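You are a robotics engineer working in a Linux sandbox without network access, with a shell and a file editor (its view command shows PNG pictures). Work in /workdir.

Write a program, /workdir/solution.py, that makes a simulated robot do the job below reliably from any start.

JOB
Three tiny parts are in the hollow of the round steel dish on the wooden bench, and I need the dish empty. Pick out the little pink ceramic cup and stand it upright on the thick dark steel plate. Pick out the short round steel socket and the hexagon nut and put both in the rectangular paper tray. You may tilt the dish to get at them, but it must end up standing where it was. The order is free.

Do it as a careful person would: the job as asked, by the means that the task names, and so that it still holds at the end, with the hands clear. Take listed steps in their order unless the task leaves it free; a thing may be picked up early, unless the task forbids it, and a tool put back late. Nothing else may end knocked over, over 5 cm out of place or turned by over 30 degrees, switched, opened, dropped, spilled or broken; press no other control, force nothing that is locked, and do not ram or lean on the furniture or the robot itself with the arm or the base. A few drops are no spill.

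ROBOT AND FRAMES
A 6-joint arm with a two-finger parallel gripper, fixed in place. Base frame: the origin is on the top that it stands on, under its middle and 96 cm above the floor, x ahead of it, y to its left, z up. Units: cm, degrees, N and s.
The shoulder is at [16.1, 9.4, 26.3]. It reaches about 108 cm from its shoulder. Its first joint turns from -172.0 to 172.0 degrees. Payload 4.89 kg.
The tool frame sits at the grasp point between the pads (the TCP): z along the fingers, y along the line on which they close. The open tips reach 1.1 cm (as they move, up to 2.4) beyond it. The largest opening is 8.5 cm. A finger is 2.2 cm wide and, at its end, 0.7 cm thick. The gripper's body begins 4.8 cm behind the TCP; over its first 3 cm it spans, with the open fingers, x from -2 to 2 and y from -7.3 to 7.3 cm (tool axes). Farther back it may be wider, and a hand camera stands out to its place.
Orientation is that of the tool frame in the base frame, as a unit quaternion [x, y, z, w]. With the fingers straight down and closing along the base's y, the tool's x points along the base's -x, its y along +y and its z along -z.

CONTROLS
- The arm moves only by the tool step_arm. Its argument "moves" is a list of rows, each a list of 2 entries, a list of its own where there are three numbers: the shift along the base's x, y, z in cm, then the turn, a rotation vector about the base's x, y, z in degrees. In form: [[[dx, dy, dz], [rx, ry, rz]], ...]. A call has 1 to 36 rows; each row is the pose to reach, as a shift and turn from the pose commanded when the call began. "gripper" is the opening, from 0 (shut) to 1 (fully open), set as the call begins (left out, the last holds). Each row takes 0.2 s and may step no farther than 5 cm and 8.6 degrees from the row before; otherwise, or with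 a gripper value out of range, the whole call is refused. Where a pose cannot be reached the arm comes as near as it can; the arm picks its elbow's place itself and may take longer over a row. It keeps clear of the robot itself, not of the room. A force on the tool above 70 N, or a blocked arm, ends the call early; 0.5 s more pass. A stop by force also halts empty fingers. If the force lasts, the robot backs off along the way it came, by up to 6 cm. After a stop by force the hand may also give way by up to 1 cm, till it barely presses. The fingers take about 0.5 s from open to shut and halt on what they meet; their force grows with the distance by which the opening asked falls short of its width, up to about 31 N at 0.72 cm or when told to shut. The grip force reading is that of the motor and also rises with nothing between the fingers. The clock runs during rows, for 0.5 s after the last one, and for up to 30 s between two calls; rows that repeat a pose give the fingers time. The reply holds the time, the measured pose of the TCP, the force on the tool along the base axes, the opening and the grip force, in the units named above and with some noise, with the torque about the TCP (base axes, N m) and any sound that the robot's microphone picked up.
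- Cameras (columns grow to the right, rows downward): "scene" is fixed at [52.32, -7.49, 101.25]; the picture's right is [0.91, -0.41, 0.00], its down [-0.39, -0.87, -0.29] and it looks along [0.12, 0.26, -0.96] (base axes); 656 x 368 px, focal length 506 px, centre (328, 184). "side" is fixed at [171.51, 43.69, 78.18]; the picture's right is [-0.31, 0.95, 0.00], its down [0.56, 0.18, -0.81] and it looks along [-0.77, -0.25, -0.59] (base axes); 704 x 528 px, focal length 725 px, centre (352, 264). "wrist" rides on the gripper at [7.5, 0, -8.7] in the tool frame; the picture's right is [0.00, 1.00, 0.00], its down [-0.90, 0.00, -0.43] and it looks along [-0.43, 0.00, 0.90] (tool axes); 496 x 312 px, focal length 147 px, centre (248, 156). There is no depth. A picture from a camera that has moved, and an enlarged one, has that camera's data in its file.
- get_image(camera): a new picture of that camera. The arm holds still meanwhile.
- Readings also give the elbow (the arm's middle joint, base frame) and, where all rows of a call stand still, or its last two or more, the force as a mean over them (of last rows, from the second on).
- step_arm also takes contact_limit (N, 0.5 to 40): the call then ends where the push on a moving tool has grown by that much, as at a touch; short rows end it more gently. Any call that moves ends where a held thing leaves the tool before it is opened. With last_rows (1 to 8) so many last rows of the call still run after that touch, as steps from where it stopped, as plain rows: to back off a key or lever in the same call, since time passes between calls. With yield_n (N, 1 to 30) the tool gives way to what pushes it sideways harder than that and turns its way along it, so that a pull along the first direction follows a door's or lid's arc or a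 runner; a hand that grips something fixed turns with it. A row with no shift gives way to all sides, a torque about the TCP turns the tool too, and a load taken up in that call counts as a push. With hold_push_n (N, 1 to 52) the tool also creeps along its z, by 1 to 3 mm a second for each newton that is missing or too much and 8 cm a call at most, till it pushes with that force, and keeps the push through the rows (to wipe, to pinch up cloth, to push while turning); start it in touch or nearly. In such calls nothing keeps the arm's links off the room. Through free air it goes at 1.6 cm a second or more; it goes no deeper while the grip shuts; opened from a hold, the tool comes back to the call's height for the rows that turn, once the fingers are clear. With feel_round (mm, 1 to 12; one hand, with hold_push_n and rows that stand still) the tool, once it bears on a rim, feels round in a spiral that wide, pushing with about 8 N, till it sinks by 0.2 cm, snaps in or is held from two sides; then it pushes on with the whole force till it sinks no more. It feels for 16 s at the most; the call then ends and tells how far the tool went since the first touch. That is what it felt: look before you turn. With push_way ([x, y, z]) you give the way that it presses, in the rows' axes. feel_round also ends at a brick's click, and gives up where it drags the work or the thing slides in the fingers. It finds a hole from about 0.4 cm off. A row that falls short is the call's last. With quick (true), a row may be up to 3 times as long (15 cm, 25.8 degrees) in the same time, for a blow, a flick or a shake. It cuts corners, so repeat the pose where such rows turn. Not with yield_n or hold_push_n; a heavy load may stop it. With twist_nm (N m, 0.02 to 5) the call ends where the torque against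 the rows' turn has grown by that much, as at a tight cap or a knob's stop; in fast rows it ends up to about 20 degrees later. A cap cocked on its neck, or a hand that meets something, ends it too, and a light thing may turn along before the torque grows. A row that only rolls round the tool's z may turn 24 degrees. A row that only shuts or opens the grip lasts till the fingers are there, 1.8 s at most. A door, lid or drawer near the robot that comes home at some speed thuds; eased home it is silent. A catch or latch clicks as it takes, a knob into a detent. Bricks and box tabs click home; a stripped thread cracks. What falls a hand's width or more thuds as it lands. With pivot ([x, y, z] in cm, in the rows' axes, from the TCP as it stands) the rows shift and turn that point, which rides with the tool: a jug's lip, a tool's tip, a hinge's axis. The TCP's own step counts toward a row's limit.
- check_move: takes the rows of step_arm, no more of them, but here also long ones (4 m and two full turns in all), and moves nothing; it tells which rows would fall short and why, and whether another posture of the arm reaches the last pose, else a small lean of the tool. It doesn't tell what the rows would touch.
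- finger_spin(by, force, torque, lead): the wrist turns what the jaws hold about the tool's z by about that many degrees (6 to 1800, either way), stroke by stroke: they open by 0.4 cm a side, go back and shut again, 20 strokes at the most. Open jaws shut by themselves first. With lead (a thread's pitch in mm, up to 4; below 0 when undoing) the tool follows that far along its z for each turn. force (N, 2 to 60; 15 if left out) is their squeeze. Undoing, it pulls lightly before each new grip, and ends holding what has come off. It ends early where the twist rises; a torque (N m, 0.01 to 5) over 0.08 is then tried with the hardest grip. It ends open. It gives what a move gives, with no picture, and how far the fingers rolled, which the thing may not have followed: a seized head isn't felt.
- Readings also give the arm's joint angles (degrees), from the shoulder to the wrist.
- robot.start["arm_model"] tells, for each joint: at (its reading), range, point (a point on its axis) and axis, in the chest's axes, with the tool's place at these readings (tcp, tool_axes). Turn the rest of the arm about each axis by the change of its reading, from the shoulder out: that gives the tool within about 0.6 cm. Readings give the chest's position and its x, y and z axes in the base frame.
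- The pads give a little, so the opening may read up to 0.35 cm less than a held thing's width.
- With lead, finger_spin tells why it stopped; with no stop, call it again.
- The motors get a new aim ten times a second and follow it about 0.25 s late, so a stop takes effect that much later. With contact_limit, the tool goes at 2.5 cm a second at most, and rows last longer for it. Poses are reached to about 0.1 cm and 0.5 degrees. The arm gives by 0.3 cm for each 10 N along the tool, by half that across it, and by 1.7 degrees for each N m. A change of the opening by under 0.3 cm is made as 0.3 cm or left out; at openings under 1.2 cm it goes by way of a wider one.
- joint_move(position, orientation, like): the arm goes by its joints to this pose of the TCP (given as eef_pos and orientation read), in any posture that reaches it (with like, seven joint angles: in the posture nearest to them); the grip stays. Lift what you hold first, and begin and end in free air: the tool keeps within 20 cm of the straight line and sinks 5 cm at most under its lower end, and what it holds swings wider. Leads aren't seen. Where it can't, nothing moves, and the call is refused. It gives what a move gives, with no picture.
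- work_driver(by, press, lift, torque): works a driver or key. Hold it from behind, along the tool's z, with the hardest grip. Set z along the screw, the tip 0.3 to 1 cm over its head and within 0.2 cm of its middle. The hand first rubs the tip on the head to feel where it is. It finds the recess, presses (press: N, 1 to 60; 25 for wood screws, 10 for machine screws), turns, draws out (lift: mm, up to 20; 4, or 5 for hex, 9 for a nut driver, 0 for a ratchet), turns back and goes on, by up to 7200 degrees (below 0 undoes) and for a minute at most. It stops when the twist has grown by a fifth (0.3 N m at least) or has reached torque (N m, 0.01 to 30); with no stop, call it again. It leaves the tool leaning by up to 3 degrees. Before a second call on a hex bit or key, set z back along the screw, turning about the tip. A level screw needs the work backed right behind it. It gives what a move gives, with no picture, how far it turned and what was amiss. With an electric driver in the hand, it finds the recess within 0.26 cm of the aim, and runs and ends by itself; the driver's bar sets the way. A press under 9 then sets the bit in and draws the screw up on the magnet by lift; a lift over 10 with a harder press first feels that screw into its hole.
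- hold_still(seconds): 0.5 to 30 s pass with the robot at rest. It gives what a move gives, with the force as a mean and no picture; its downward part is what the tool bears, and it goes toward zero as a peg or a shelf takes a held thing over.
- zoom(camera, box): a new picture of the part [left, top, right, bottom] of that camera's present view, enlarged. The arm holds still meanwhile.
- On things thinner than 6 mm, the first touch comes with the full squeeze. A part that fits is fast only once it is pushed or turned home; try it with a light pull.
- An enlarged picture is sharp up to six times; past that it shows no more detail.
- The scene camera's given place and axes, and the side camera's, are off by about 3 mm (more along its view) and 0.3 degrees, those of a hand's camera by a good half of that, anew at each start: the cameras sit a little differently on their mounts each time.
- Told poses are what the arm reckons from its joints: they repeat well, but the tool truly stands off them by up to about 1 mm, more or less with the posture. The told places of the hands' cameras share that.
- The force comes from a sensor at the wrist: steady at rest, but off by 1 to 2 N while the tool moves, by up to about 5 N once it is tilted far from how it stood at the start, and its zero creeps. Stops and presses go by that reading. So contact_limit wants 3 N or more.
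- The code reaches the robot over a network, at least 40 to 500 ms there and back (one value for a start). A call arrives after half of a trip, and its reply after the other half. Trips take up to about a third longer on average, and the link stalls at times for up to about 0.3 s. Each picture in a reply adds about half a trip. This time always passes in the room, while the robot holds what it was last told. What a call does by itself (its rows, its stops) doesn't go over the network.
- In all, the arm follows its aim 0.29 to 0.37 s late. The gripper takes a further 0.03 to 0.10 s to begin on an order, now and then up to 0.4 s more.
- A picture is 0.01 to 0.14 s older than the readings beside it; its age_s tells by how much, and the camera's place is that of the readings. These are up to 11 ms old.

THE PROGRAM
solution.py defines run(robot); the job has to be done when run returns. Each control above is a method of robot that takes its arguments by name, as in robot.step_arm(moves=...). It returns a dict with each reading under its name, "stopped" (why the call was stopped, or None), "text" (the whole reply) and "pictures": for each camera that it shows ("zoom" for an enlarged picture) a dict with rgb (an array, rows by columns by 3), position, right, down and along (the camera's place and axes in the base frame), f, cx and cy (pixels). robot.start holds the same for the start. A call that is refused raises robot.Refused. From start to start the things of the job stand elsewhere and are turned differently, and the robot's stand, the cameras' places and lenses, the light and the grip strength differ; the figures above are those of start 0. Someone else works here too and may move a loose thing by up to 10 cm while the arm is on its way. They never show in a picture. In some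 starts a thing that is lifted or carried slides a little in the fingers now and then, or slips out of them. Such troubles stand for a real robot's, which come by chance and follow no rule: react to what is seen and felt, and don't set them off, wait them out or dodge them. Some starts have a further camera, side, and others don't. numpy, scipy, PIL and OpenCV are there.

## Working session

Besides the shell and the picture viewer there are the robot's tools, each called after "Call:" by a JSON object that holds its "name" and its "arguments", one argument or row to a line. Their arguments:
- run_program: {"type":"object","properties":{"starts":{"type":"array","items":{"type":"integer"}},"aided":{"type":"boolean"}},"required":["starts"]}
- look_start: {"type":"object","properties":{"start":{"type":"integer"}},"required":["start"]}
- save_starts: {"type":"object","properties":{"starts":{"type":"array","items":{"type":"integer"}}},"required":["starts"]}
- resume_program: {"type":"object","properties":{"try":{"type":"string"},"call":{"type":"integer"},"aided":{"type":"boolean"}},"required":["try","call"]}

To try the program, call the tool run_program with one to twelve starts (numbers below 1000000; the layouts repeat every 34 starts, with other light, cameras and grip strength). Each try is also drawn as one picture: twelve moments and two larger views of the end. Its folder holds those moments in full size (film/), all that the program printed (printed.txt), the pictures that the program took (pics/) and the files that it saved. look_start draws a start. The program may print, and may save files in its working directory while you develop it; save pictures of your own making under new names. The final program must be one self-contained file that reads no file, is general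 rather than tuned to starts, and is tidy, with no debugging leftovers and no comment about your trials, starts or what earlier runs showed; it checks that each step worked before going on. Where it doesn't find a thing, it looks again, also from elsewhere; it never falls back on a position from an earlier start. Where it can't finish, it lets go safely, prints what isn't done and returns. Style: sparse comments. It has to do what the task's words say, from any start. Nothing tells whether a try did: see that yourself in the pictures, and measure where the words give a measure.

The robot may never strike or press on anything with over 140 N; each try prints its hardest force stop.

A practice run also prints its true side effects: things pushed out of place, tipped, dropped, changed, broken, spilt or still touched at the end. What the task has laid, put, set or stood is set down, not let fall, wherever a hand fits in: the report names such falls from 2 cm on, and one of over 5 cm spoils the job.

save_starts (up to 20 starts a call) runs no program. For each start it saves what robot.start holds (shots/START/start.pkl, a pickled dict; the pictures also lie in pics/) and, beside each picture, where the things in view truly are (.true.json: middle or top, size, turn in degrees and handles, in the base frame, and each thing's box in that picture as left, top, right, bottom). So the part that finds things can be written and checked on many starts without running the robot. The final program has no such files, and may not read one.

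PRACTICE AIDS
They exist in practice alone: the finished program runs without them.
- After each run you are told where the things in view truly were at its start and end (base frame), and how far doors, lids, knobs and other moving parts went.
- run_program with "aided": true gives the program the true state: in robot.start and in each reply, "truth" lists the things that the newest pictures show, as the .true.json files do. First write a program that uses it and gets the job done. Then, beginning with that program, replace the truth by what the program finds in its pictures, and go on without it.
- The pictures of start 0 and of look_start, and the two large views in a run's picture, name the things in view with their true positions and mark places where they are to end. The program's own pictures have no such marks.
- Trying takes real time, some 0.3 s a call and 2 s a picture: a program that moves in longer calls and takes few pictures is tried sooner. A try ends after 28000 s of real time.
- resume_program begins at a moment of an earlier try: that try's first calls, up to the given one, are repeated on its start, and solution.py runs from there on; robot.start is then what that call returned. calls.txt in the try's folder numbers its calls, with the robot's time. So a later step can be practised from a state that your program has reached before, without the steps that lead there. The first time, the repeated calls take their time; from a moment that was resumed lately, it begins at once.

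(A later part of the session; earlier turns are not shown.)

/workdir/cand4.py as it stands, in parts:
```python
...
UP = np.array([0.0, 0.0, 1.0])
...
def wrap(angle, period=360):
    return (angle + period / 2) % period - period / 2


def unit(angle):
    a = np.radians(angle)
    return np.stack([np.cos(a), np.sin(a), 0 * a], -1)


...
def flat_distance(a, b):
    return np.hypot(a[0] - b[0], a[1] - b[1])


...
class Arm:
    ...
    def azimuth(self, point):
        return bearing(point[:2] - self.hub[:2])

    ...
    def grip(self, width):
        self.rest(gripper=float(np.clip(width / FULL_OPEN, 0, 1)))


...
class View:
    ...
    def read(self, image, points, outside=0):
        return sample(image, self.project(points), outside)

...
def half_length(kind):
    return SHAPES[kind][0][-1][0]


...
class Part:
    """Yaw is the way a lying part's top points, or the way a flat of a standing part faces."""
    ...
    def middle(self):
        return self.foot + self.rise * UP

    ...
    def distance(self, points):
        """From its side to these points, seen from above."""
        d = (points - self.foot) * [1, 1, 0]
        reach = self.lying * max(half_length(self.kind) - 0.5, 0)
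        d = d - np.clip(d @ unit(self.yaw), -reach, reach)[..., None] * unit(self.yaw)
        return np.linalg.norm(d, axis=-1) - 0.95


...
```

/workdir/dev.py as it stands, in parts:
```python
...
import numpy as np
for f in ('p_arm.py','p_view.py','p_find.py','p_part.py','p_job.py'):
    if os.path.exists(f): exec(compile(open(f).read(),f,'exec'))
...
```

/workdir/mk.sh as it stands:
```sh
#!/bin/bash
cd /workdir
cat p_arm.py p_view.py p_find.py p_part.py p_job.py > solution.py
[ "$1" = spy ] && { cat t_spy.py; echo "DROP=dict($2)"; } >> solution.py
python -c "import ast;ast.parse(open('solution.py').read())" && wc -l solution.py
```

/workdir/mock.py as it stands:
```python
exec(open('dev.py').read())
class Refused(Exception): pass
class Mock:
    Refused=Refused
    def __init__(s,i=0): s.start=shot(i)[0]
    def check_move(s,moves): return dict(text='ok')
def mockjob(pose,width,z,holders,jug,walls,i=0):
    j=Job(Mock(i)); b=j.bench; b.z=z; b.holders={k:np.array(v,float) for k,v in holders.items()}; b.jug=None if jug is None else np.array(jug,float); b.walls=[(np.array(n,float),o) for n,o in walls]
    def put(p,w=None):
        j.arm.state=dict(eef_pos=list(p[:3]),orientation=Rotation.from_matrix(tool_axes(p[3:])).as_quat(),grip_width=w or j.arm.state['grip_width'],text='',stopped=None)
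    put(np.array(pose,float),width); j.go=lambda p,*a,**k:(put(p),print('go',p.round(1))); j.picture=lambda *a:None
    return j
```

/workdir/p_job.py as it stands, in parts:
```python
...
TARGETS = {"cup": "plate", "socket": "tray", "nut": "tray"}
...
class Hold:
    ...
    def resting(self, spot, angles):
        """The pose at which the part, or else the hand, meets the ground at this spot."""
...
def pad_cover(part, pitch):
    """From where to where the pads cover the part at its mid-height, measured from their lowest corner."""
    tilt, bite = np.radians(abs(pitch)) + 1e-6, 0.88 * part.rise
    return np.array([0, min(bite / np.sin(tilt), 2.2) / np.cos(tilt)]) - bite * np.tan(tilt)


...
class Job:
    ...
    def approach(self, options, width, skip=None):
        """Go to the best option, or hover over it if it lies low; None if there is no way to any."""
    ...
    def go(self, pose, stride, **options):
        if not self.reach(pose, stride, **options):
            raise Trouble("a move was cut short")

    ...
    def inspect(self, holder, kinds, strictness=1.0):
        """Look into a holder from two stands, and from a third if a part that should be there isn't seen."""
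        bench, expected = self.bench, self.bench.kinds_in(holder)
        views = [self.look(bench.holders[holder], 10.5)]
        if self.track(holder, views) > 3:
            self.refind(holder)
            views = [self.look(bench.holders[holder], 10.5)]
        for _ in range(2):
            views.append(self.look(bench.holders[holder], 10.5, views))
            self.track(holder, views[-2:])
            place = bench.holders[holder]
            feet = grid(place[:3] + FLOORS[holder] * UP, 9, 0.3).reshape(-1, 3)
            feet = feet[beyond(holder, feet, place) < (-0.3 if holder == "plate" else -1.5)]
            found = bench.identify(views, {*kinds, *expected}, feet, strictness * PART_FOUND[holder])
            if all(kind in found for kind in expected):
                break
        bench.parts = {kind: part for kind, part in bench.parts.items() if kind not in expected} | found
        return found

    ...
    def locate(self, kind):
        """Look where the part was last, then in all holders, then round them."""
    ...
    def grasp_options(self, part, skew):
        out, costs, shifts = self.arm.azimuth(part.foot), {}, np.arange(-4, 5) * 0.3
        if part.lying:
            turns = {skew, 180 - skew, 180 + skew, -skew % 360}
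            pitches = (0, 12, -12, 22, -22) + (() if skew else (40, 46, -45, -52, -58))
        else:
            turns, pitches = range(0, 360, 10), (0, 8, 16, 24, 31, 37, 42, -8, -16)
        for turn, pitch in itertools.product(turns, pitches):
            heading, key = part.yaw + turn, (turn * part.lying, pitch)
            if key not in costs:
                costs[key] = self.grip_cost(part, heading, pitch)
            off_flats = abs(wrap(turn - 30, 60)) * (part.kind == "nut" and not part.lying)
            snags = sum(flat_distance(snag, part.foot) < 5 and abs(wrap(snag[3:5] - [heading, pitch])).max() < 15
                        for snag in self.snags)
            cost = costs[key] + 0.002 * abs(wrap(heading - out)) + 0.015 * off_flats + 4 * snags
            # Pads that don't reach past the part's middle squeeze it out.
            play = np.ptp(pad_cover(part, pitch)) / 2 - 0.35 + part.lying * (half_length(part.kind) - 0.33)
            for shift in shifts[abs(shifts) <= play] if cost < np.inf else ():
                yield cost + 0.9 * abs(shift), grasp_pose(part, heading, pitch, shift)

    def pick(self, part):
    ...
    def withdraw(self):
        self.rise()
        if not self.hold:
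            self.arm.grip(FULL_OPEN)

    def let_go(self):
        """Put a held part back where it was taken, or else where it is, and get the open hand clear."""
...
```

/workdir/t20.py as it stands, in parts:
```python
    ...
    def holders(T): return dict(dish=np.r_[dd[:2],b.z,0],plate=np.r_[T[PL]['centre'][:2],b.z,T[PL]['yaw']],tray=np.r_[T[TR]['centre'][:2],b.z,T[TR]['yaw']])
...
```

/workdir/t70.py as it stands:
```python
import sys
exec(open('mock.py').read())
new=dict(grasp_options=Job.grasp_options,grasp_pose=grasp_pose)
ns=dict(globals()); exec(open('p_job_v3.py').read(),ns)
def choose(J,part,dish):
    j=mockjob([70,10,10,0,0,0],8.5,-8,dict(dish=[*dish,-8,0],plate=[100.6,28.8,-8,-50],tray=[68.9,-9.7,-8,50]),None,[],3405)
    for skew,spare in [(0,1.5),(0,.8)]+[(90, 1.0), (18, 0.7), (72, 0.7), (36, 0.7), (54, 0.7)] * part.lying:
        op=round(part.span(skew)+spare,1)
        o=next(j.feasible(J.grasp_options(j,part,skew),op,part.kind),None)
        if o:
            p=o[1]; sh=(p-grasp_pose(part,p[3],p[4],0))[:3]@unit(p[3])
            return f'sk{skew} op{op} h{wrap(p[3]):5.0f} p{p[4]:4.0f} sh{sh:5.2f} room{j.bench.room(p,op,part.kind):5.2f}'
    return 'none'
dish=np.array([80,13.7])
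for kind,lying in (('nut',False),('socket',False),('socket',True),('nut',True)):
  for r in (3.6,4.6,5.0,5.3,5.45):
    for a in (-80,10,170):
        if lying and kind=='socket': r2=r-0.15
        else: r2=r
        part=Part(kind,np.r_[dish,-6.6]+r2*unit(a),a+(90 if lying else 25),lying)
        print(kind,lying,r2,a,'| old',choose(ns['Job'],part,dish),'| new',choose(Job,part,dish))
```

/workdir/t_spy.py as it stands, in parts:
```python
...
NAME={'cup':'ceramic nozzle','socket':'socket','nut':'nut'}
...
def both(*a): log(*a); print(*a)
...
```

```bash
cd /workdir && python - <<'E'
s=open('p_job.py').read()
old=s[s.index("            # Pads that don't reach past"):s.index("            for shift in shifts[abs(shifts)")]
new='''            # Pads that don't reach past the part's middle squeeze it out, unless they lie along its side.
            play = np.ptp(pad_cover(part, pitch)) / 2 - 0.35
            play += part.lying * (half_length(part.kind) - 0.33) * unit(skew)[0]
'''
s=s.replace(old,new)
open('p_job.py','w').write(s)
s=open('t70.py').read()
s=s[:s.index('for kind,lying in')]+'''
for kind,lying,rs in (('socket',True,(4.5,5.0,5.3,5.5)),('cup',False,(4.5,5.0,5.3,5.45)),('cup',True,(4.2,4.7,5.0,5.2))):
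  for r in rs:
    for a in (-80,10,170):
        part=Part(kind,np.r_[dish,-6.6]+r*unit(a),a+(90 if lying else 25),lying)
        print(kind,lying,r,a,'| old',choose(ns['Job'],part,dish),'| new',choose(Job,part,dish))
'''
open('t71.py','w').write(s)
E
OMP_NUM_THREADS=1 python t71.py
```

```text
socket True 4.5 -80 | old sk90 op3.7 h  -80 p   0 sh-0.90 room 0.96 | new sk90 op3.7 h  -80 p   0 sh-0.60 room 0.69
socket True 4.5 10 | old sk90 op3.7 h   10 p   0 sh-0.90 room 0.96 | new sk90 op3.7 h   10 p   0 sh-0.60 room 0.69
socket True 4.5 170 | old sk90 op3.7 h  -10 p   0 sh 0.90 room 0.96 | new sk90 op3.7 h  -10 p   0 sh 0.60 room 0.69
socket True 5.0 -80 | old sk90 op3.7 h  -80 p   0 sh-1.20 room 0.78 | new sk90 op3.7 h  -80 p   0 sh-0.60 room 0.24
socket True 5.0 10 | old sk90 op3.7 h   10 p   0 sh-1.20 room 0.78 | new sk90 op3.7 h   10 p   0 sh-0.60 room 0.24
socket True 5.0 170 | old sk90 op3.7 h  -10 p   0 sh 1.20 room 0.78 | new sk90 op3.7 h  -10 p   0 sh 0.60 room 0.24
socket True 5.3 -80 | old sk90 op3.7 h  -80 p   0 sh-1.20 room 0.51 | new sk90 op3.7 h  -80 p   0 sh-0.60 room-0.03
socket True 5.3 10 | old sk90 op3.7 h   10 p   0 sh-1.20 room 0.51 | new sk90 op3.7 h   10 p   0 sh-0.60 room-0.03
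socket True 5.3 170 | old sk90 op3.7 h  -10 p   0 sh 1.20 room 0.51 | new sk90 op3.7 h  -10 p   0 sh 0.60 room-0.03
socket True 5.5 -80 | old sk90 op3.7 h  -80 p   0 sh-1.20 room 0.33 | new sk90 op3.7 h  -80 p  12 sh-0.60 room-0.09
socket True 5.5 10 | old sk90 op3.7 h   10 p   0 sh-1.20 room 0.33 | new sk90 op3.7 h   10 p  12 sh-0.60 room-0.09
socket True 5.5 170 | old sk90 op3.7 h  -10 p   0 sh 1.20 room 0.33 | new sk90 op3.7 h  -10 p -12 sh 0.60 room-0.09
cup False 4.5 -80 | old sk0 op3.3 h   95 p  16 sh 0.60 room 0.99 | new sk0 op3.3 h   95 p  16 sh 0.60 room 0.99
cup False 4.5 10 | old sk0 op3.3 h   15 p  16 sh-0.90 room 0.78 | new sk0 op3.3 h   15 p  16 sh-0.60 room 0.52
cup False 4.5 170 | old sk0 op3.3 h   -5 p  16 sh 0.60 room 0.99 | new sk0 op3.3 h   -5 p  16 sh 0.60 room 0.99
cup False 5.0 -80 | old sk0 op3.3 h   95 p  16 sh 0.90 room 0.85 | new sk0 op3.3 h   95 p  16 sh 0.60 room 0.61
cup False 5.0 10 | old sk0 op3.3 h   15 p  16 sh-0.90 room 0.32 | new sk0 op3.3 h   15 p  16 sh-0.60 room 0.05
cup False 5.0 170 | old sk0 op3.3 h   -5 p  16 sh 0.90 room 0.85 | new sk0 op3.3 h   -5 p  16 sh 0.60 room 0.61
cup False 5.3 -80 | old sk0 op3.3 h   95 p  16 sh 0.90 room 0.59 | new sk0 op3.3 h   95 p  16 sh 0.60 room 0.34
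cup False 5.3 10 | old sk0 op3.3 h   15 p  16 sh-0.90 room 0.04 | new sk0 op3.3 h -155 p  24 sh 0.60 room 0.02
cup False 5.3 170 | old sk0 op3.3 h   -5 p  16 sh 0.90 room 0.59 | new sk0 op3.3 h   -5 p  16 sh 0.60 room 0.34
cup False 5.45 -80 | old sk0 op3.3 h   95 p  16 sh 0.90 room 0.47 | new sk0 op3.3 h   95 p  16 sh 0.60 room 0.20
cup False 5.45 10 | old sk0 op3.3 h   15 p  16 sh-0.90 room-0.10 | new sk0 op3.3 h -155 p  24 sh 0.60 room-0.11
cup False 5.45 170 | old sk0 op3.3 h   -5 p  16 sh 0.90 room 0.47 | new sk0 op3.3 h   -5 p  16 sh 0.60 room 0.20
cup True 4.2 -80 | old sk90 op5.6 h  -80 p  12 sh-0.90 room 0.97 | new sk90 op5.6 h  -80 p  22 sh-0.60 room 0.88
cup True 4.2 10 | old sk90 op5.6 h   10 p  12 sh-0.90 room 0.97 | new sk90 op5.6 h   10 p  22 sh-0.60 room 0.88
cup True 4.2 170 | old sk90 op5.6 h  -10 p -12 sh 0.90 room 0.97 | new sk90 op5.6 h  -10 p -22 sh 0.60 room 0.88
cup True 4.7 -80 | old sk90 op5.6 h  -80 p  22 sh-1.20 room 0.96 | new sk90 op5.6 h  -80 p  22 sh-0.60 room 0.47
cup True 4.7 10 | old sk90 op5.6 h   10 p  22 sh-1.20 room 0.96 | new sk90 op5.6 h   10 p  22 sh-0.60 room 0.47
cup True 4.7 170 | old sk90 op5.6 h  -10 p -22 sh 1.20 room 0.96 | new sk90 op5.6 h  -10 p -22 sh 0.60 room 0.47
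cup True 5.0 -80 | old sk90 op5.6 h  -80 p  22 sh-1.20 room 0.72 | new sk90 op5.6 h  -80 p  22 sh-0.60 room 0.22
cup True 5.0 10 | old sk90 op5.6 h   10 p  22 sh-1.20 room 0.72 | new sk90 op5.6 h   10 p  22 sh-0.60 room 0.22
cup True 5.0 170 | old sk90 op5.6 h  -10 p -22 sh 1.20 room 0.72 | new sk90 op5.6 h  -10 p -22 sh 0.60 room 0.22
cup True 5.2 -80 | old sk90 op5.6 h  -80 p  22 sh-1.20 room 0.55 | new sk90 op5.6 h  -80 p  22 sh-0.60 room 0.05
cup True 5.2 10 | old sk90 op5.6 h   10 p  22 sh-1.20 room 0.55 | new sk90 op5.6 h   10 p  22 sh-0.60 room 0.05
cup True 5.2 170 | old sk90 op5.6 h  -10 p -22 sh 1.20 room 0.55 | new sk90 op5.6 h  -10 p -22 sh 0.60 room 0.05
```

```bash
cd /workdir && cat >> t_spy.py <<'E'
_survey=Job.survey
def _survey2(self):
    _survey(self)
    if not DROP.get('wall'): return
    rng=self.robot.rng; dish=self.bench.holders['dish'].copy(); a0=rng.uniform(0,360)
    for k,kind in enumerate(DROP['wall'].split('+')):
        try:
            self.pick(self.locate(kind)); hold=self.hold; opts=[]
            for a in a0+120*k+np.arange(0,360,15):
                spot=dish[:3]+5.4*unit(a)+(1.4+2.0)*UP
                if all(p.distance(spot)>2.6 for p in self.bench.parts.values()):
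                    opts+=[(abs(wrap(a-a0-120*k))*.1+.002*abs(wrap(h-self.arm.azimuth(spot))),hold.resting(spot,[h,hold.grasp[4],0])) for h in (a,a+180)]
            pose=self.approach(opts,2.4); self.go(pose,1); self.arm.grip(2.5); self.hold=None; self.withdraw()
        except Trouble as t:
            print('setup',t); self.let_go()
    self.bench.parts.clear(); self.inspect('dish',TARGETS)
    for kind,n in NAME.items():
        t=self.robot.T[n]; both('WALL',kind,'r',round(flat_distance(t['centre'],dish),2),'tilt',t['tilt'])
Job.survey=_survey2
_pick=Job.pick
def _pick2(self,part):
    _pick(self,part)
    if DROP.get('wall'): both('picked',part.kind,self.hold.grasp[3:5].round(),self.hold.middle.round(2))
Job.pick=_pick2
_check=Job.work
def _work2(self):
    try: _check(self)
    finally:
        if DROP.get('wall'): print('dish moved',round(flat_distance(self.bench.holders['dish'],self.bench.first_holders['dish']),2))
Job.work=_work2
E
./mk.sh spy "wall='nut+socket'"
```

```text
1366 solution.py
```

Call:
{"name": "run_program", "arguments": {
  "starts": [3405,3401,3402,3407,3410,3415],
  "aided": true
}}

```text
start 3405: the program ran to its end; ended at 301 s after 186 calls; force stops 0; side effects: none; picture: runs/055_start3405/film.png
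truly, at the start (base frame, cm): ceramic nozzle middle [77.0, 15.7, -4.2], turned 0.0 degrees; thick steel plate middle [100.6, 28.8, -7.4], turned -50.0 degrees; socket middle [83.0, 13.7, -5.2], turned 0.0 degrees; paper tray middle [68.9, -9.7, -5.5], turned 50.0 degrees; nut middle [78.0, 10.7, -6.2], turned 0.0 degrees
truly, at the end (base frame, cm): ceramic nozzle middle [98.7, 27.0, -4.4], turned -105.0 degrees; thick steel plate middle [100.6, 28.8, -7.4], turned -50.0 degrees; socket middle [68.5, -9.7, -6.8], turned 81.0 degrees; paper tray middle [68.9, -9.7, -5.5], turned 50.0 degrees; nut middle [68.5, -13.1, -7.2], turned -160.0 degrees; steel parts dish middle [80.0, 13.7, -5.9], turned 0.0 degrees; right fitting bench drawer middle [87.8, 14.6, -21.9], slid to 0.0 (shut 0.0, open 38.5); measuring jug middle [115.0, 9.3, -0.7], turned 180.0 degrees
truly, parts that move: right fitting bench drawer slides from 0 (shut) to 385 (open) mm: 0 at the start, 0 to 0 on the way, 0 at the end
picked nut [56.  0.] [-0.    0.    2.19]
picked socket [-19.   0.] [-0.02  0.    1.37]
WALL cup r 3.51 tilt 0
WALL socket r 2.29 tilt 90
WALL nut r 5.05 tilt 0
picked cup [120.  16.] [-0.02  0.    0.77]
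picked socket [17.  0.] [-0.05  0.    1.55]
picked nut [ 67. -16.] [-0.55  0.    2.23]
SLIDE nut put/approach [-0.62 -0.07  2.17] [-0.8   0.05  2.45] at [70.3, -10.9, 0.6] tilt 30 w 1.61
dish moved 0.02
Done.

start 3401: the program ran to its end; ended at 286 s after 185 calls; force stops 0; side effects: none; picture: runs/055_start3401/film.png
truly, at the start (base frame, cm): ceramic nozzle middle [72.0, 25.7, -4.2], turned 0.0 degrees; thick steel plate middle [94.1, 5.3, -7.4], turned -163.0 degrees; socket middle [78.0, 23.7, -5.2], turned 0.0 degrees; paper tray middle [65.6, -2.4, -5.5], turned -128.0 degrees; nut middle [73.0, 20.7, -6.2], turned 0.0 degrees
truly, at the end (base frame, cm): ceramic nozzle middle [94.8, 3.0, -4.4], turned 41.0 degrees; thick steel plate middle [94.1, 5.3, -7.4], turned -163.0 degrees; socket middle [66.7, -3.2, -6.2], turned -98.0 degrees; paper tray middle [65.6, -2.4, -5.5], turned -128.0 degrees; nut middle [64.2, -1.2, -7.2], turned 22.0 degrees; steel parts dish middle [75.0, 23.7, -5.9], turned 0.0 degrees; right fitting bench drawer middle [82.8, 14.6, -21.9], slid to 0.0 (shut 0.0, open 38.5)
truly, parts that move: right fitting bench drawer slides from 0 (shut) to 385 (open) mm: 0 at the start, 0 to 0 on the way, 0 at the end
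setup it slipped from the fingers
picked socket [22. -0.] [-0.02  0.    1.35]
WALL cup r 3.46 tilt 0
WALL socket r 5.17 tilt 0
WALL nut r 4.8 tilt 0
MOVED nut [70.9, 20.9, -6.2] -> [77.6, 21.6, -6.2] tilt 0 in _pick2/pick/close_in tcp [71.92, 25.76, -3.63]
picked cup [-40.   0.] [-0.    0.    0.53]
picked socket [72. -8.] [-0.62  0.    1.48]
picked nut [-51.   0.] [-0.1   0.    2.17]
dish moved 0.02
Done.

start 3402: the program ran to its end; ended at 330 s after 202 calls; force stops 0; side effects: none; picture: runs/055_start3402/film.png
truly, at the start (base frame, cm): ceramic nozzle middle [85.1, 17.0, -4.2], turned 0.0 degrees; thick steel plate middle [105.4, 12.6, -7.4], turned -93.0 degrees; socket middle [91.1, 15.0, -5.2], turned 0.0 degrees; paper tray middle [54.6, 18.4, -5.5], turned -139.0 degrees; nut middle [86.1, 12.0, -6.2], turned 0.0 degrees; steel parts dish middle [88.1, 15.0, -5.9], turned 0.0 degrees
truly, at the end (base frame, cm): ceramic nozzle middle [102.9, 12.8, -4.4], turned 44.0 degrees; thick steel plate middle [105.4, 12.6, -7.4], turned -93.0 degrees; socket middle [55.7, 17.3, -6.2], turned -61.0 degrees; paper tray middle [54.6, 18.4, -5.5], turned -139.0 degrees; nut middle [53.4, 19.7, -7.2], turned 13.0 degrees; steel parts dish middle [88.1, 15.0, -5.9], turned 0.0 degrees
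picked nut [57.  0.] [0.06 0.   2.13]
MOVED socket [91.1, 15.0, -5.2] -> [86.4, 13.0, -5.2] tilt 0 in _survey2/_pick2/pick/close_in tcp [90.49, 15.47, 0.43]
setup it is not seen where it was
WALL cup r 3.51 tilt 0
WALL socket r 2.57 tilt 0
WALL nut r 4.91 tilt 0
picked cup [-40.  16.] [0.01 0.   0.75]
picked socket [11.  0.] [-0.02  0.    1.41]
picked nut [-52. -16.] [-0.52  0.    2.35]
SLIDE nut put/approach [-0.59  0.07  2.22] [-6.71  2.78  7.18] at [83.6, 14.6, -6.2] tilt 0 w 0.0
The nut: it slipped from the fingers.
picked nut [-1. 16.] [0.57 0.   2.27]
dish moved 0.03
Done.

start 3407: the program ran to its end; ended at 271 s after 175 calls; force stops 0; side effects: none; picture: runs/055_start3407/film.png
truly, at the start (base frame, cm): ceramic nozzle middle [77.0, 4.6, -4.2], turned 0.0 degrees; thick steel plate middle [89.5, 21.7, -7.4], turned 170.0 degrees; socket middle [83.0, 2.6, -5.2], turned 0.0 degrees; paper tray middle [57.4, -1.5, -5.5], turned -37.0 degrees; nut middle [78.0, -0.4, -6.2], turned 0.0 degrees
truly, at the end (base frame, cm): ceramic nozzle middle [89.9, 23.9, -4.4], turned 47.0 degrees; thick steel plate middle [89.5, 21.7, -7.4], turned 170.0 degrees; socket middle [58.2, -0.1, -6.2], turned 51.0 degrees; paper tray middle [57.4, -1.5, -5.5], turned -37.0 degrees; nut middle [56.2, -3.0, -7.2], turned 173.0 degrees; steel parts dish middle [80.0, 2.6, -5.9], turned 0.0 degrees
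picked nut [60. -0.] [-0.02  0.    2.08]
MOVED socket [83.0, 2.6, -5.2] -> [81.0, 4.8, -5.2] tilt 0 in _survey2/_pick2/pick/close_in tcp [82.75, 2.73, 0.41]
setup it is not seen where it was
WALL cup r 3.69 tilt 0
WALL socket r 2.57 tilt 0
WALL nut r 5.08 tilt 0
picked cup [-30.  -0.] [0.04 0.   0.55]
picked socket [1. 0.] [-0.04  0.    1.39]
picked nut [-51.   0.] [-0.65  0.    2.18]
dish moved 0.03
Done.

start 3410: the program ran to its end; ended at 375 s after 231 calls; force stops 0; side effects: none; picture: runs/055_start3410/film.png
truly, at the start (base frame, cm): ceramic nozzle middle [41.4, -10.3, 3.8], turned -45.0 degrees; thick steel plate middle [56.8, -25.3, 0.6], turned -124.0 degrees; socket middle [44.2, -16.0, 2.8], turned -45.0 degrees; paper tray middle [37.2, 7.7, 2.5], turned -100.0 degrees; nut middle [38.6, -14.6, 1.8], turned -45.0 degrees
truly, at the end (base frame, cm): ceramic nozzle middle [54.8, -23.9, 3.6], turned -143.0 degrees; thick steel plate middle [56.8, -25.3, 0.6], turned -124.0 degrees; socket middle [35.1, 7.7, 1.2], turned -100.0 degrees; paper tray middle [37.2, 7.7, 2.5], turned -100.0 degrees; nut middle [39.0, 7.2, 0.8], turned 71.0 degrees; steel parts dish middle [42.1, -13.9, 2.1], turned -45.0 degrees; right fitting bench drawer middle [33.4, -12.9, -13.9], slid to 0.0 (shut 0.0, open 38.5)
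truly, parts that move: right fitting bench drawer slides from 0 (shut) to 385 (open) mm: 0 at the start, 0 to 0 on the way, 0 at the end
picked nut [14. -0.] [-0.01  0.    2.22]
picked socket [-26.  -0.] [-0.01  0.    1.43]
WALL cup r 3.73 tilt 0
WALL socket r 2.69 tilt 90
WALL nut r 4.62 tilt 0
picked cup [ 70. -16.] [-0.02  0.    0.77]
MOVED socket [41.3, -16.6, 2.2] -> [41.8, -16.1, 2.2] tilt 90 in _pick2/pick/close_in tcp [41.51, -16.21, 4.93]
The socket: it is not seen where it was.
picked socket [46. -0.] [0.02 0.   1.66]
The nut: it slipped from the fingers.
picked nut [-0.  0.] [0.58 0.   2.16]
dish moved 0.04
Done.

start 3415: the program ran to its end; ended at 271 s after 184 calls; force stops 0; side effects: none; picture: runs/055_start3415/film.png
truly, at the start (base frame, cm): ceramic nozzle middle [72.0, 27.0, -4.2], turned 0.0 degrees; thick steel plate middle [93.6, 15.4, -7.4], turned 88.0 degrees; socket middle [78.0, 25.0, -5.2], turned 0.0 degrees; paper tray middle [49.7, 15.4, -5.5], turned 42.0 degrees; nut middle [73.0, 22.0, -6.2], turned 0.0 degrees; steel parts dish middle [75.0, 25.0, -5.9], turned 0.0 degrees
truly, at the end (base frame, cm): ceramic nozzle middle [91.0, 15.6, -4.4], turned 46.0 degrees; thick steel plate middle [93.6, 15.4, -7.4], turned 88.0 degrees; socket middle [50.9, 14.2, -6.2], turned -64.0 degrees; paper tray middle [49.7, 15.4, -5.5], turned 42.0 degrees; nut middle [48.6, 16.6, -7.2], turned -108.0 degrees; steel parts dish middle [75.0, 25.0, -5.9], turned 0.0 degrees
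picked nut [54.  0.] [0.   0.   2.12]
MOVED socket [78.0, 25.0, -5.2] -> [73.1, 23.5, -5.2] tilt 0 in _survey2/_pick2/pick/approach tcp [77.82, 24.89, 2.46]
setup it is not seen where it was
WALL cup r 3.5 tilt 0
WALL socket r 2.26 tilt 0
WALL nut r 5.25 tilt 0
picked cup [-40.  -0.] [-0.02  0.    0.52]
picked socket [20. -0.] [-0.06  0.    1.32]
picked nut [-55. -16.] [-0.62  0.    2.33]
dish moved 0.04
Done.
```

```bash
cd /workdir && for s in 3401 3402 3410; do echo "== $s"; grep -n -B9 -A1 -E "left the|slipp|dropped|it left|no longer" runs/055_start$s/trace.txt | grep -v "candidates" | cut -c1-230 | head -24; done
```

```text
== 3401
55-30 53.8 _survey2/_pick2/pick/close_in [72.88, 20.74, -1.72] [61. -0.  0.] [-0.4, -1.1, -0.1] 3.25    
56-31 pic 9 _survey2/_pick2/pick/close_in
57-   > fit_part  nut(0.37 [72.85 20.58 -6.47] y31 U) 0.0s
58-32 56.0 _survey2/_pick2/pick/close_in [72.83, 20.67, -3.91] [61. -0.  0.] [-0.6, -0.4, 0.8] 3.25    
59-33 pic 10 _survey2/_pick2/pick/close_in
60-   > fit_part  nut(0.29 [72.87 20.57 -6.47] y70 U) 0.1s
61-34 58.1 _survey2/_pick2/pick/close_in [72.98, 20.64, -4.23] [61. -0.  0.] [-0.3, -1.3, 1.0] 3.27 stopped in row 5: the force on the tool changed by as much as was asked; the commanded pos   
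62-35 59.4 _survey2/_pick2/pick/close_in [72.97, 20.64, -4.01] [61. -0.  0.] [-0.2, -1.5, -0.2] 3.27    
63-36 60.8 _survey2/_pick2/pick/grip [72.97, 20.64, -4.0] [61. -0.  0.] [-0.3, -1.2, 0.0] 1.65    
64:37 62.6 _survey2/_pick2/pick/rise [72.98, 20.65, 2.62] [61. -0.  0.] [-0.4, -0.6, -0.6] 0.0 stopped in row 7: the held thing left the tool; the commanded pose is now the measured one  [0.81 1.93 8.82] 0
65-38 64.1 _survey2/let_go/grip [72.99, 20.65, 2.63] [61. -0.  0.] [-0.4, -0.6, -0.8] 2.88    
== 3402
305-143 235.8 _pick2/pick/close_in [91.32, 11.42, -4.11] [-52. -16.  -0.] [-1.2, -0.1, 0.1] 3.31 stopped in row 5: the force on the tool changed by as much as was asked; the commanded pos   
306-144 237.0 _pick2/pick/close_in [91.3, 11.42, -3.89] [-52. -16.   0.] [-1.3, 0.0, -0.9] 3.31    
307-145 238.5 _pick2/pick/grip [91.31, 11.41, -3.81] [-52. -16.   0.] [-1.5, 0.4, -0.6] 1.63    
308-146 240.8 _pick2/pick/rise [91.27, 11.42, 2.5] [-52. -16.  -0.] [-1.0, 0.1, -0.7] 1.63   [-0.59  0.07  2.22] 1
309-   > measure_hold  . 0.0s
310-picked nut [-52. -16.] [-0.52  0.    2.35]
311-  check_move short put/approach/can_pass would fall short: row 33, 34 (row 33: joint 6 at its end (1 is at the shoulder); short by 0.3 cm and 61.0 degrees; another posture of the arm reaches 
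312-  check_move short put/approach/can_pass would fall short: row 33, 34 (row 33: joint 6 at its end (1 is at the shoulder); short by 0.2 cm and 60.0 degrees; another posture of the arm reaches 
313-SLIDE nut put/approach [-0.59  0.07  2.22] [-6.71  2.78  7.18] at [83.6, 14.6, -6.2] tilt 0 w 0.0
314:150 244.1 put/approach [78.56, 16.3, 2.52] [-51. -16.   0.] [-0.8, 0.6, -1.0] 0.0 stopped in row 8: the held thing left the tool; the commanded pose is now the measured one  [-6.71  2.78  7.18] 0
315-151 245.8 let_go/grip [78.58, 16.34, 2.51] [-51. -16.   0.] [-1.1, 0.2, -0.5] 2.88    
== 3410
339-167 269.9 _pick2/pick/close_in [38.53, -11.79, 6.27] [-38.  -0.  -0.] [0.8, -0.1, 0.2] 3.32    
340-168 pic 43 _pick2/pick/close_in
341-   > fit_part  nut(0.36 [ 38.03 -11.32   1.46] y44 U) 0.0s
342-169 272.2 _pick2/pick/close_in [38.64, -11.79, 4.03] [-38.  -0.  -0.] [0.4, 0.0, 0.2] 3.32    
343-170 pic 44 _pick2/pick/close_in
344-   > fit_part  nut(0.34 [ 38.03 -11.29   1.46] y44 U) 0.0s
345-171 274.1 _pick2/pick/close_in [38.65, -11.79, 3.74] [-38.   0.   0.] [0.3, 0.3, 0.9] 3.32 stopped in row 4: the force on the tool changed by as much as was asked; the commanded pos   
346-172 275.4 _pick2/pick/close_in [38.63, -11.79, 3.99] [-38.   0.   0.] [-0.1, 0.2, 0.4] 3.32    
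347-173 276.9 _pick2/pick/grip [38.64, -11.79, 3.99] [-39.   0.   0.] [0.1, 0.0, 0.3] 1.63    
348:174 278.9 _pick2/pick/rise [38.6, -11.73, 10.44] [-39.   0.   0.] [0.1, 0.1, 0.0] 0.0 stopped in row 7: the held thing left the tool; the commanded pose is now the measured one  [-0.78 -2.29  8.64] 0
349-175 280.4 let_go/grip [38.61, -11.74, 10.45] [-39.   0.   0.] [0.4, 0.0, 0.1] 2.87    
```

```bash
cd /workdir && python - <<'E'
s=open('t_spy.py').read()
s=s.replace("""        try:
            self.pick(self.locate(kind)); hold=self.hold; opts=[]""","""      for _ in range(2):
        try:
            self.pick(self.locate(kind)); hold=self.hold; opts=[]""").replace("self.hold=None; self.withdraw()\n","self.hold=None; self.withdraw(); break\n")
s=s.replace("spot=dish[:3]+5.4*unit(a)+(1.4+2.0)*UP","spot=dish[:3]+(5.5*unit(a)+(1.4+2.3)*UP if kind=='nut' else 5.15*unit(a)+(1.4+1.0)*UP)")
open('t_spy.py','w').write(s)
E
./mk.sh spy "wall='cup+socket+nut'"
```

```text
1367 solution.py
```

Call:
{"name": "run_program", "arguments": {
  "starts": [3400,3403,3404,3406,3409,3412,3413,3417,3420,3422,3425,3430],
  "aided": true
}}

```text
start 3400: the program ran to its end; ended at 375 s after 236 calls; force stops 0; side effects: none; picture: runs/056_start3400/film.png
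truly, at the start (base frame, cm): ceramic nozzle middle [80.0, 22.0, -4.2], turned 0.0 degrees; thick steel plate middle [99.6, 21.0, -7.4], turned -114.0 degrees; socket middle [86.0, 20.0, -5.2], turned 0.0 degrees; paper tray middle [54.4, 13.0, -5.5], turned -35.0 degrees; nut middle [81.0, 17.0, -6.2], turned 0.0 degrees
truly, at the end (base frame, cm): ceramic nozzle middle [97.2, 21.9, -4.4], turned 46.0 degrees; thick steel plate middle [99.6, 21.0, -7.4], turned -114.0 degrees; socket middle [55.5, 14.2, -6.2], turned 114.0 degrees; paper tray middle [54.4, 13.0, -5.5], turned -35.0 degrees; nut middle [53.2, 11.5, -7.2], turned -6.0 degrees; steel parts dish middle [82.9, 20.0, -5.9], turned 0.0 degrees
picked cup [-30.   8.] [0.   0.   0.65]
MOVED socket [86.0, 20.0, -5.2] -> [81.5, 23.1, -5.2] tilt 0 in _survey2/_pick2/pick/close_in tcp [85.93, 19.97, 0.4]
setup it is not seen where it was
picked socket [-61.   0.] [-0.03  0.    1.36]
picked nut [55.  8.] [0.07 0.   2.35]
WALL cup r 5.14 tilt 0
WALL socket r 5.22 tilt 0
WALL nut r 5.01 tilt 0
picked cup [130.  16.] [0.65 0.   0.55]
picked socket [74. -8.] [-0.62  0.    1.47]
The nut: it is not seen where it was.
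picked nut [15. 16.] [0.62 0.   2.55]
dish moved 0.1
Done.

start 3403: the program ran to its end; ended at 391 s after 246 calls; force stops 0; side effects: none; picture: runs/056_start3403/film.png
truly, at the start (base frame, cm): ceramic nozzle middle [72.0, 3.8, -4.2], turned 0.0 degrees; thick steel plate middle [102.5, 11.9, -7.4], turned 18.0 degrees; socket middle [78.0, 1.8, -5.2], turned 0.0 degrees; paper tray middle [55.5, -11.4, -5.5], turned -17.0 degrees; nut middle [73.0, -1.2, -6.2], turned 0.0 degrees; steel parts dish middle [75.0, 1.8, -5.9], turned 0.0 degrees
truly, at the end (base frame, cm): ceramic nozzle middle [101.9, 14.3, -4.4], turned 41.0 degrees; thick steel plate middle [102.5, 11.9, -7.4], turned 18.0 degrees; socket middle [56.2, -9.4, -6.2], turned -97.0 degrees; paper tray middle [55.5, -11.4, -5.5], turned -17.0 degrees; nut middle [54.7, -13.6, -7.2], turned -108.0 degrees; steel parts dish middle [75.0, 1.8, -5.9], turned 0.0 degrees
picked cup [-30.   8.] [0.03 0.   0.66]
picked socket [-2. -0.] [0.02 0.   1.39]
MOVED nut [73.0, -1.2, -6.2] -> [77.0, 3.4, -6.2] tilt 0 in _survey2/_pick2/pick/close_in tcp [72.96, -1.28, -1.77]
setup it is not seen where it was
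picked nut [-15.  -0.] [0.   0.   2.24]
WALL cup r 5.24 tilt 0
WALL socket r 5.11 tilt 0
WALL nut r 4.91 tilt 0
picked cup [-90.  16.] [0.59 0.   0.57]
picked socket [3. 8.] [0.65 0.   1.36]
The nut: it slipped from the fingers.
picked nut [ 43. -16.] [-0.54  0.    2.33]
dish moved 0.03
Done.

start 3404: the program ran to its end; ended at 387 s after 224 calls; force stops 0; side effects: none; picture: runs/056_start3404/film.png
truly, at the start (base frame, cm): ceramic nozzle middle [72.0, 0.3, -4.2], turned 0.0 degrees; thick steel plate middle [109.6, 11.5, -7.4], turned 40.0 degrees; socket middle [78.0, -1.7, -5.2], turned 0.0 degrees; paper tray middle [49.0, -14.0, -5.5], turned 157.0 degrees; nut middle [73.0, -4.7, -6.2], turned 0.0 degrees; steel parts dish middle [75.0, -1.7, -5.9], turned 0.0 degrees
truly, at the end (base frame, cm): ceramic nozzle middle [104.0, 10.6, -4.4], turned 37.0 degrees; thick steel plate middle [109.6, 11.5, -7.4], turned 40.0 degrees; socket middle [48.1, -15.7, -6.2], turned 7.0 degrees; paper tray middle [49.0, -14.0, -5.5], turned 157.0 degrees; nut middle [49.6, -12.3, -7.2], turned 8.0 degrees; steel parts dish middle [75.0, -1.7, -5.9], turned 0.0 degrees
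picked cup [-30.  24.] [0.08 0.   0.83]
picked socket [-2. -0.] [0.01 0.   1.33]
picked nut [59.  0.] [0.02 0.   2.2 ]
WALL cup r 5.23 tilt 0
WALL socket r 5.13 tilt 0
WALL nut r 5.11 tilt 0
picked cup [-10.  24.] [0.57 0.   0.55]
MOVED socket [76.6, -6.6, -5.2] -> [73.4, 0.3, -5.2] tilt 0 in _pick2/pick/close_in tcp [76.43, -6.18, 0.49]
The socket: it is not seen where it was.
picked socket [-7.  0.] [0.03 0.   1.37]
picked nut [ 53. -16.] [-0.59  0.    2.32]
dish moved 0.02
Done.

start 3406: the program ran to its end; ended at 409 s after 235 calls; force stops 0; side effects: none; picture: runs/056_start3406/film.png
truly, at the start (base frame, cm): ceramic nozzle middle [91.0, 12.0, -4.2], turned 0.0 degrees; thick steel plate middle [109.4, 7.7, -7.4], turned -92.0 degrees; socket middle [97.0, 10.0, -5.2], turned 0.0 degrees; paper tray middle [55.0, 0.9, -5.5], turned -98.0 degrees; nut middle [92.0, 7.0, -6.2], turned 0.0 degrees
truly, at the end (base frame, cm): ceramic nozzle middle [106.7, 8.0, -4.4], turned -140.0 degrees; thick steel plate middle [109.4, 7.7, -7.4], turned -92.0 degrees; socket middle [56.5, 0.6, -6.2], turned 27.0 degrees; paper tray middle [55.0, 0.9, -5.5], turned -97.0 degrees; nut middle [53.0, 1.1, -7.2], turned -8.0 degrees; steel parts dish middle [94.0, 10.0, -5.9], turned -1.0 degrees
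picked cup [-30.  31.] [-0.01  0.    0.82]
picked socket [18. -0.] [0.05 0.   1.32]
picked nut [13.  0.] [0.   0.   2.03]
WALL cup r 5.06 tilt 0
WALL socket r 5.15 tilt 0
WALL nut r 5.09 tilt 0
picked cup [100.  31.] [0.33 0.   0.72]
MOVED socket [96.7, 14.4, -5.2] -> [95.0, 9.4, -5.2] tilt 0 in _pick2/pick/close_in tcp [96.3, 13.96, 0.47]
The socket: it is not seen where it was.
picked socket [6. 0.] [-0.02  0.    1.38]
The nut: it is not seen where it was.
picked nut [-47.  16.] [0.54 0.   2.24]
dish moved 0.06
Done.

start 3409: the program ran to its end; ended at 352 s after 206 calls; force stops 0; side effects: none; picture: runs/056_start3409/film.png
truly, at the start (base frame, cm): ceramic nozzle middle [82.3, 12.0, -4.2], turned 0.0 degrees; thick steel plate middle [109.5, 18.1, -7.4], turned -177.0 degrees; socket middle [88.3, 10.0, -5.2], turned 0.0 degrees; paper tray middle [47.9, -5.2, -5.5], turned 126.0 degrees; nut middle [83.3, 7.0, -6.2], turned 0.0 degrees
truly, at the end (base frame, cm): ceramic nozzle middle [103.6, 15.1, -4.4], turned 40.0 degrees; thick steel plate middle [109.5, 18.1, -7.4], turned -177.0 degrees; socket middle [49.1, -4.1, -6.2], turned 21.0 degrees; paper tray middle [47.9, -5.2, -5.5], turned 126.0 degrees; nut middle [46.2, -6.3, -7.2], turned -144.0 degrees; steel parts dish middle [85.3, 10.0, -5.9], turned 0.0 degrees; right fitting bench drawer middle [82.8, 4.6, -21.9], slid to 0.0 (shut 0.0, open 38.5)
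truly, parts that move: right fitting bench drawer slides from 0 (shut) to 385 (open) mm: 0 at the start, 0 to 0 on the way, 0 at the end
picked cup [-29.  24.] [-0.02  0.    0.81]
picked socket [10. -0.] [-0.04  0.    1.36]
picked nut [20. -0.] [-0.01  0.    2.1 ]
WALL cup r 5.25 tilt 0
WALL socket r 4.61 tilt 0
WALL nut r 5.22 tilt 0
picked cup [-30.  24.] [0.6  0.   0.52]
picked socket [-72.  -8.] [-0.63  0.    1.45]
picked nut [ 22. -16.] [-0.57  0.    2.27]
dish moved 0.04
Done.

start 3412: the program ran to its end; ended at 352 s after 205 calls; force stops 0; side effects: none; picture: runs/056_start3412/film.png
truly, at the start (base frame, cm): ceramic nozzle middle [42.9, -11.8, 3.8], turned -45.0 degrees; thick steel plate middle [60.2, -20.1, 0.6], turned -144.0 degrees; socket middle [45.8, -17.4, 2.8], turned -45.0 degrees; paper tray middle [29.3, -25.0, 2.5], turned 20.0 degrees; nut middle [40.1, -16.0, 1.8], turned -45.0 degrees; steel parts dish middle [43.6, -15.3, 2.1], turned -45.0 degrees; measuring jug middle [65.3, -43.2, 7.3], turned 135.0 degrees
truly, at the end (base frame, cm): ceramic nozzle middle [61.5, -22.2, 3.6], turned 15.0 degrees; thick steel plate middle [60.2, -20.1, 0.6], turned -144.0 degrees; socket middle [29.0, -24.9, 1.8], turned -50.0 degrees; paper tray middle [29.3, -25.2, 2.5], turned 20.0 degrees; nut middle [32.2, -26.0, 0.8], turned -59.0 degrees; steel parts dish middle [43.6, -15.3, 2.1], turned -45.0 degrees; measuring jug middle [65.3, -43.2, 7.3], turned 135.0 degrees
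picked cup [-80.   0.] [-0.03  0.    0.45]
picked socket [-24.   0.] [0.03 0.   1.34]
picked nut [-22.  -0.] [-0.06  0.    2.07]
WALL cup r 5.14 tilt 0
WALL socket r 4.99 tilt 0
WALL nut r 4.6 tilt 0
picked cup [-80.  16.] [0.67 0.   0.65]
picked socket [54.  8.] [0.59 0.   1.43]
picked nut [-14. -16.] [-0.61  0.    2.27]
dish moved 0.02
Done.

start 3413: the program ran to its end; ended at 358 s after 231 calls; force stops 0; side effects: none; picture: runs/056_start3413/film.png
truly, at the start (base frame, cm): ceramic nozzle middle [78.6, 22.0, -4.2], turned 0.0 degrees; thick steel plate middle [96.0, 27.6, -7.4], turned 99.0 degrees; socket middle [84.6, 20.0, -5.2], turned 0.0 degrees; paper tray middle [55.2, 12.1, -5.5], turned 121.0 degrees; nut middle [79.6, 17.0, -6.2], turned 0.0 degrees
truly, at the end (base frame, cm): ceramic nozzle middle [98.5, 28.1, -4.4], turned 49.0 degrees; thick steel plate middle [96.0, 27.6, -7.4], turned 99.0 degrees; socket middle [56.6, 12.8, -6.2], turned 31.0 degrees; paper tray middle [55.2, 12.1, -5.5], turned 121.0 degrees; nut middle [53.6, 11.1, -7.2], turned -149.0 degrees; steel parts dish middle [81.6, 20.0, -5.9], turned 0.0 degrees
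picked cup [-30.   0.] [-0.04  0.    0.57]
picked socket [16.  0.] [0.02 0.   1.32]
picked nut [25. -8.] [0.55 0.   2.44]
WALL cup r 5.06 tilt 0
WALL socket r 5.15 tilt 0
WALL nut r 5.24 tilt 0
picked cup [10. 16.] [0.63 0.   0.6 ]
The socket: it slid in the fingers.
picked socket [-35.  -8.] [-0.56  0.    1.4 ]
picked nut [ 85. -16.] [-0.6   0.    2.21]
dish moved 0.05
Done.

start 3417: the program ran to its end; ended at 366 s after 243 calls; force stops 0; side effects: none; picture: runs/056_start3417/film.png
truly, at the start (base frame, cm): ceramic nozzle middle [72.0, -2.5, -4.2], turned 0.0 degrees; thick steel plate middle [105.1, 9.8, -7.4], turned 96.0 degrees; socket middle [78.0, -4.5, -5.2], turned 0.0 degrees; paper tray middle [50.8, -11.9, -5.5], turned 127.0 degrees; nut middle [73.0, -7.5, -6.2], turned 0.0 degrees; steel parts dish middle [75.0, -4.5, -5.9], turned 0.0 degrees
truly, at the end (base frame, cm): ceramic nozzle middle [102.7, 9.4, -4.4], turned 20.0 degrees; thick steel plate middle [105.1, 9.8, -7.4], turned 96.0 degrees; socket middle [48.8, -12.8, -6.8], turned 128.0 degrees; paper tray middle [50.8, -11.9, -5.5], turned 127.0 degrees; nut middle [52.3, -10.7, -7.2], turned -143.0 degrees; steel parts dish middle [75.0, -4.6, -5.9], turned 1.0 degrees
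truly, parts that move: right fitting bench drawer slides from 0 (shut) to 385 (open) mm: 0 at the start, 0 to 0 on the way, 0 at the end
picked cup [-20.  16.] [0.07 0.   0.8 ]
picked socket [28. -0.] [0.04 0.   1.3 ]
MOVED nut [73.0, -7.6, -6.2] -> [78.6, -5.8, -6.2] tilt 0 in _survey2/_pick2/pick/close_in tcp [73.06, -7.66, -1.71]
setup it is not seen where it was
picked nut [16. -0.] [0.06 0.   2.18]
WALL cup r 4.9 tilt 0
WALL socket r 5.06 tilt 0
WALL nut r 4.9 tilt 0
picked cup [-70.  16.] [-0.54  0.    0.94]
picked socket [12. -8.] [-0.61  0.    1.51]
SLIDE socket put/approach [-0.62  0.03  1.57] [-8.65 -0.62  7.39] at [71.3, -6.2, -5.8] tilt 90 w 0.0
The socket: it slipped from the fingers.
picked socket [13. -0.] [0.57 0.   1.58]
picked nut [-51.  16.] [0.66 0.   2.24]
dish moved 0.1
Done.

start 3420: the program ran to its end; ended at 391 s after 219 calls; force stops 0; side effects: none; picture: runs/056_start3420/film.png
truly, at the start (base frame, cm): ceramic nozzle middle [76.7, 22.0, -4.2], turned 0.0 degrees; thick steel plate middle [93.8, 20.0, -7.4], turned -90.0 degrees; socket middle [82.7, 20.0, -5.2], turned 0.0 degrees; paper tray middle [46.7, 28.8, -5.5], turned 108.0 degrees; nut middle [77.7, 17.0, -6.2], turned 0.0 degrees; steel parts dish middle [79.7, 20.0, -5.9], turned 0.0 degrees
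truly, at the end (base frame, cm): ceramic nozzle middle [96.2, 20.1, -4.4], turned -139.0 degrees; thick steel plate middle [93.8, 20.0, -7.4], turned -90.0 degrees; socket middle [44.7, 27.9, -6.2], turned 30.0 degrees; paper tray middle [46.7, 28.8, -5.5], turned 108.0 degrees; nut middle [48.5, 29.3, -7.2], turned 17.0 degrees; steel parts dish middle [79.7, 20.0, -5.9], turned 0.0 degrees
picked cup [-30.  -0.] [-0.04  0.    0.44]
MOVED socket [82.7, 20.0, -5.2] -> [76.0, 19.8, -5.2] tilt 0 in _survey2/_pick2/pick/close_in tcp [82.6, 19.96, 0.37]
setup it is not seen where it was
picked socket [-5. 24.] [0.05 0.   1.76]
picked nut [18. -0.] [0.04 0.   2.16]
WALL cup r 5.11 tilt 0
WALL socket r 5.12 tilt 0
WALL nut r 5.17 tilt 0
picked cup [-60.  16.] [0.64 0.   0.61]
picked socket [13.  8.] [0.64 0.   1.45]
picked nut [ -9. -16.] [-0.62  0.    2.27]
SLIDE nut put/approach [-0.77  0.03  2.24] [-0.85  0.02  2.67] at [48.5, 29.3, -0.2] tilt 7 w 1.59
dish moved 0.01
Done.

start 3422: the program ran to its end; ended at 363 s after 239 calls; force stops 0; side effects: none; picture: runs/056_start3422/film.png
truly, at the start (base frame, cm): ceramic nozzle middle [72.0, 16.7, -4.2], turned 0.0 degrees; thick steel plate middle [100.4, 27.8, -7.4], turned -42.0 degrees; socket middle [78.0, 14.7, -5.2], turned 0.0 degrees; paper tray middle [63.3, 29.8, -5.5], turned 172.0 degrees; nut middle [73.0, 11.7, -6.2], turned 0.0 degrees
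truly, at the end (base frame, cm): ceramic nozzle middle [98.6, 25.9, -4.4], turned 48.0 degrees; thick steel plate middle [100.4, 27.8, -7.4], turned -42.0 degrees; socket middle [63.3, 31.2, -6.2], turned -37.0 degrees; paper tray middle [63.3, 29.8, -5.5], turned 171.0 degrees; nut middle [63.0, 27.9, -7.2], turned 21.0 degrees; steel parts dish middle [75.0, 14.7, -5.9], turned 0.0 degrees
picked cup [-30.   8.] [-0.03  0.    0.6 ]
MOVED socket [78.0, 14.7, -5.2] -> [73.9, 17.3, -5.2] tilt 0 in _survey2/_pick2/pick/close_in tcp [77.71, 14.86, 0.35]
setup it is not seen where it was
picked socket [-39.   0.] [0.02 0.   1.41]
picked nut [59.  8.] [0.12 0.   2.38]
WALL cup r 5.22 tilt 0
WALL socket r 5.08 tilt 0
WALL nut r 5.1 tilt 0
picked cup [130.  16.] [0.57 0.   0.67]
picked socket [89. -8.] [-0.62  0.    1.4 ]
The nut: it is not seen where it was.
picked nut [20. 16.] [0.62 0.   2.53]
dish moved 0.03
Done.

start 3425: the program ran to its end; ended at 373 s after 223 calls; force stops 0; side effects: none; picture: runs/056_start3425/film.png
truly, at the start (base frame, cm): ceramic nozzle middle [79.1, 17.0, -4.2], turned 0.0 degrees; thick steel plate middle [99.3, 9.7, -7.4], turned 72.0 degrees; socket middle [85.1, 15.0, -5.2], turned 0.0 degrees; paper tray middle [58.9, 22.2, -5.5], turned 36.0 degrees; nut middle [80.1, 12.0, -6.2], turned 0.0 degrees
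truly, at the end (base frame, cm): ceramic nozzle middle [101.8, 9.0, -4.4], turned 34.0 degrees; thick steel plate middle [99.3, 9.7, -7.4], turned 72.0 degrees; socket middle [57.7, 23.9, -6.2], turned 4.0 degrees; paper tray middle [58.9, 22.2, -5.5], turned 36.0 degrees; nut middle [60.0, 20.5, -7.2], turned -54.0 degrees; steel parts dish middle [82.1, 15.0, -5.9], turned 0.0 degrees; right fitting bench drawer middle [82.8, 9.6, -21.9], slid to 0.0 (shut 0.0, open 38.5)
truly, parts that move: right fitting bench drawer slides from 0 (shut) to 385 (open) mm: 0 at the start, 0 to 0 on the way, 0 at the end
picked cup [-30.   0.] [-0.    0.    0.58]
MOVED socket [85.1, 15.0, -5.2] -> [79.6, 16.8, -5.2] tilt 0 in _survey2/_pick2/pick/approach tcp [84.98, 14.96, 2.42]
setup it is not seen where it was
picked socket [-70.   0.] [0.63 0.   1.38]
picked nut [19. -0.] [-0.04  0.    2.23]
WALL cup r 5.04 tilt 0
WALL socket r 5.12 tilt 0
WALL nut r 5.19 tilt 0
picked cup [-60.  16.] [0.64 0.   0.55]
picked socket [13.  8.] [0.66 0.   1.42]
picked nut [ -3. -16.] [-0.56  0.    2.46]
dish moved 0.03
Done.

start 3430: the program ran to its end; ended at 374 s after 235 calls; force stops 0; side effects: none; picture: runs/056_start3430/film.png
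truly, at the start (base frame, cm): ceramic nozzle middle [22.0, -35.5, 3.8], turned -90.0 degrees; thick steel plate middle [30.3, -62.8, 0.6], turned -115.0 degrees; socket middle [20.0, -41.5, 2.8], turned -90.0 degrees; paper tray middle [23.8, -19.1, 2.5], turned 165.0 degrees; nut middle [17.0, -36.5, 1.8], turned -90.0 degrees; measuring jug middle [15.6, -73.5, 7.3], turned 90.0 degrees; steel parts dish middle [20.0, -38.5, 2.1], turned -90.0 degrees; bench grinder plug middle [-23.3, -87.0, 22.0], turned 90.0 degrees
truly, at the end (base frame, cm): ceramic nozzle middle [32.4, -63.9, 3.6], turned -33.0 degrees; thick steel plate middle [30.3, -62.8, 0.6], turned -115.0 degrees; socket middle [23.1, -20.3, 1.8], turned -90.0 degrees; paper tray middle [23.8, -19.1, 2.5], turned 165.0 degrees; nut middle [21.6, -16.3, 0.8], turned -73.0 degrees; steel parts dish middle [20.0, -38.5, 2.1], turned -90.0 degrees
picked cup [-120.   -0.] [0.04 0.   0.59]
MOVED socket [20.0, -41.5, 2.8] -> [21.4, -35.2, 2.8] tilt 0 in _survey2/_pick2/pick/approach tcp [19.95, -41.4, 10.52]
setup it is not seen where it was
picked socket [-116.   -0.] [0.02 0.   1.36]
picked nut [-73.   0.] [-0.02  0.    2.13]
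WALL cup r 5.19 tilt 0
WALL socket r 5.16 tilt 0
WALL nut r 5.05 tilt 0
picked cup [10. 16.] [0.6  0.   0.59]
picked socket [-58.  -8.] [-0.59  0.    1.5 ]
The nut: it is not seen where it was.
picked nut [-119.   16.] [0.6  0.   2.32]
SLIDE nut put/set_down/lower_and_open [ 0.6  -0.04  2.35] [ 0.95 -0.06  2.28] at [21.7, -16.4, 1.3] tilt 19 w 1.63
dish moved 0.05
Done.
```

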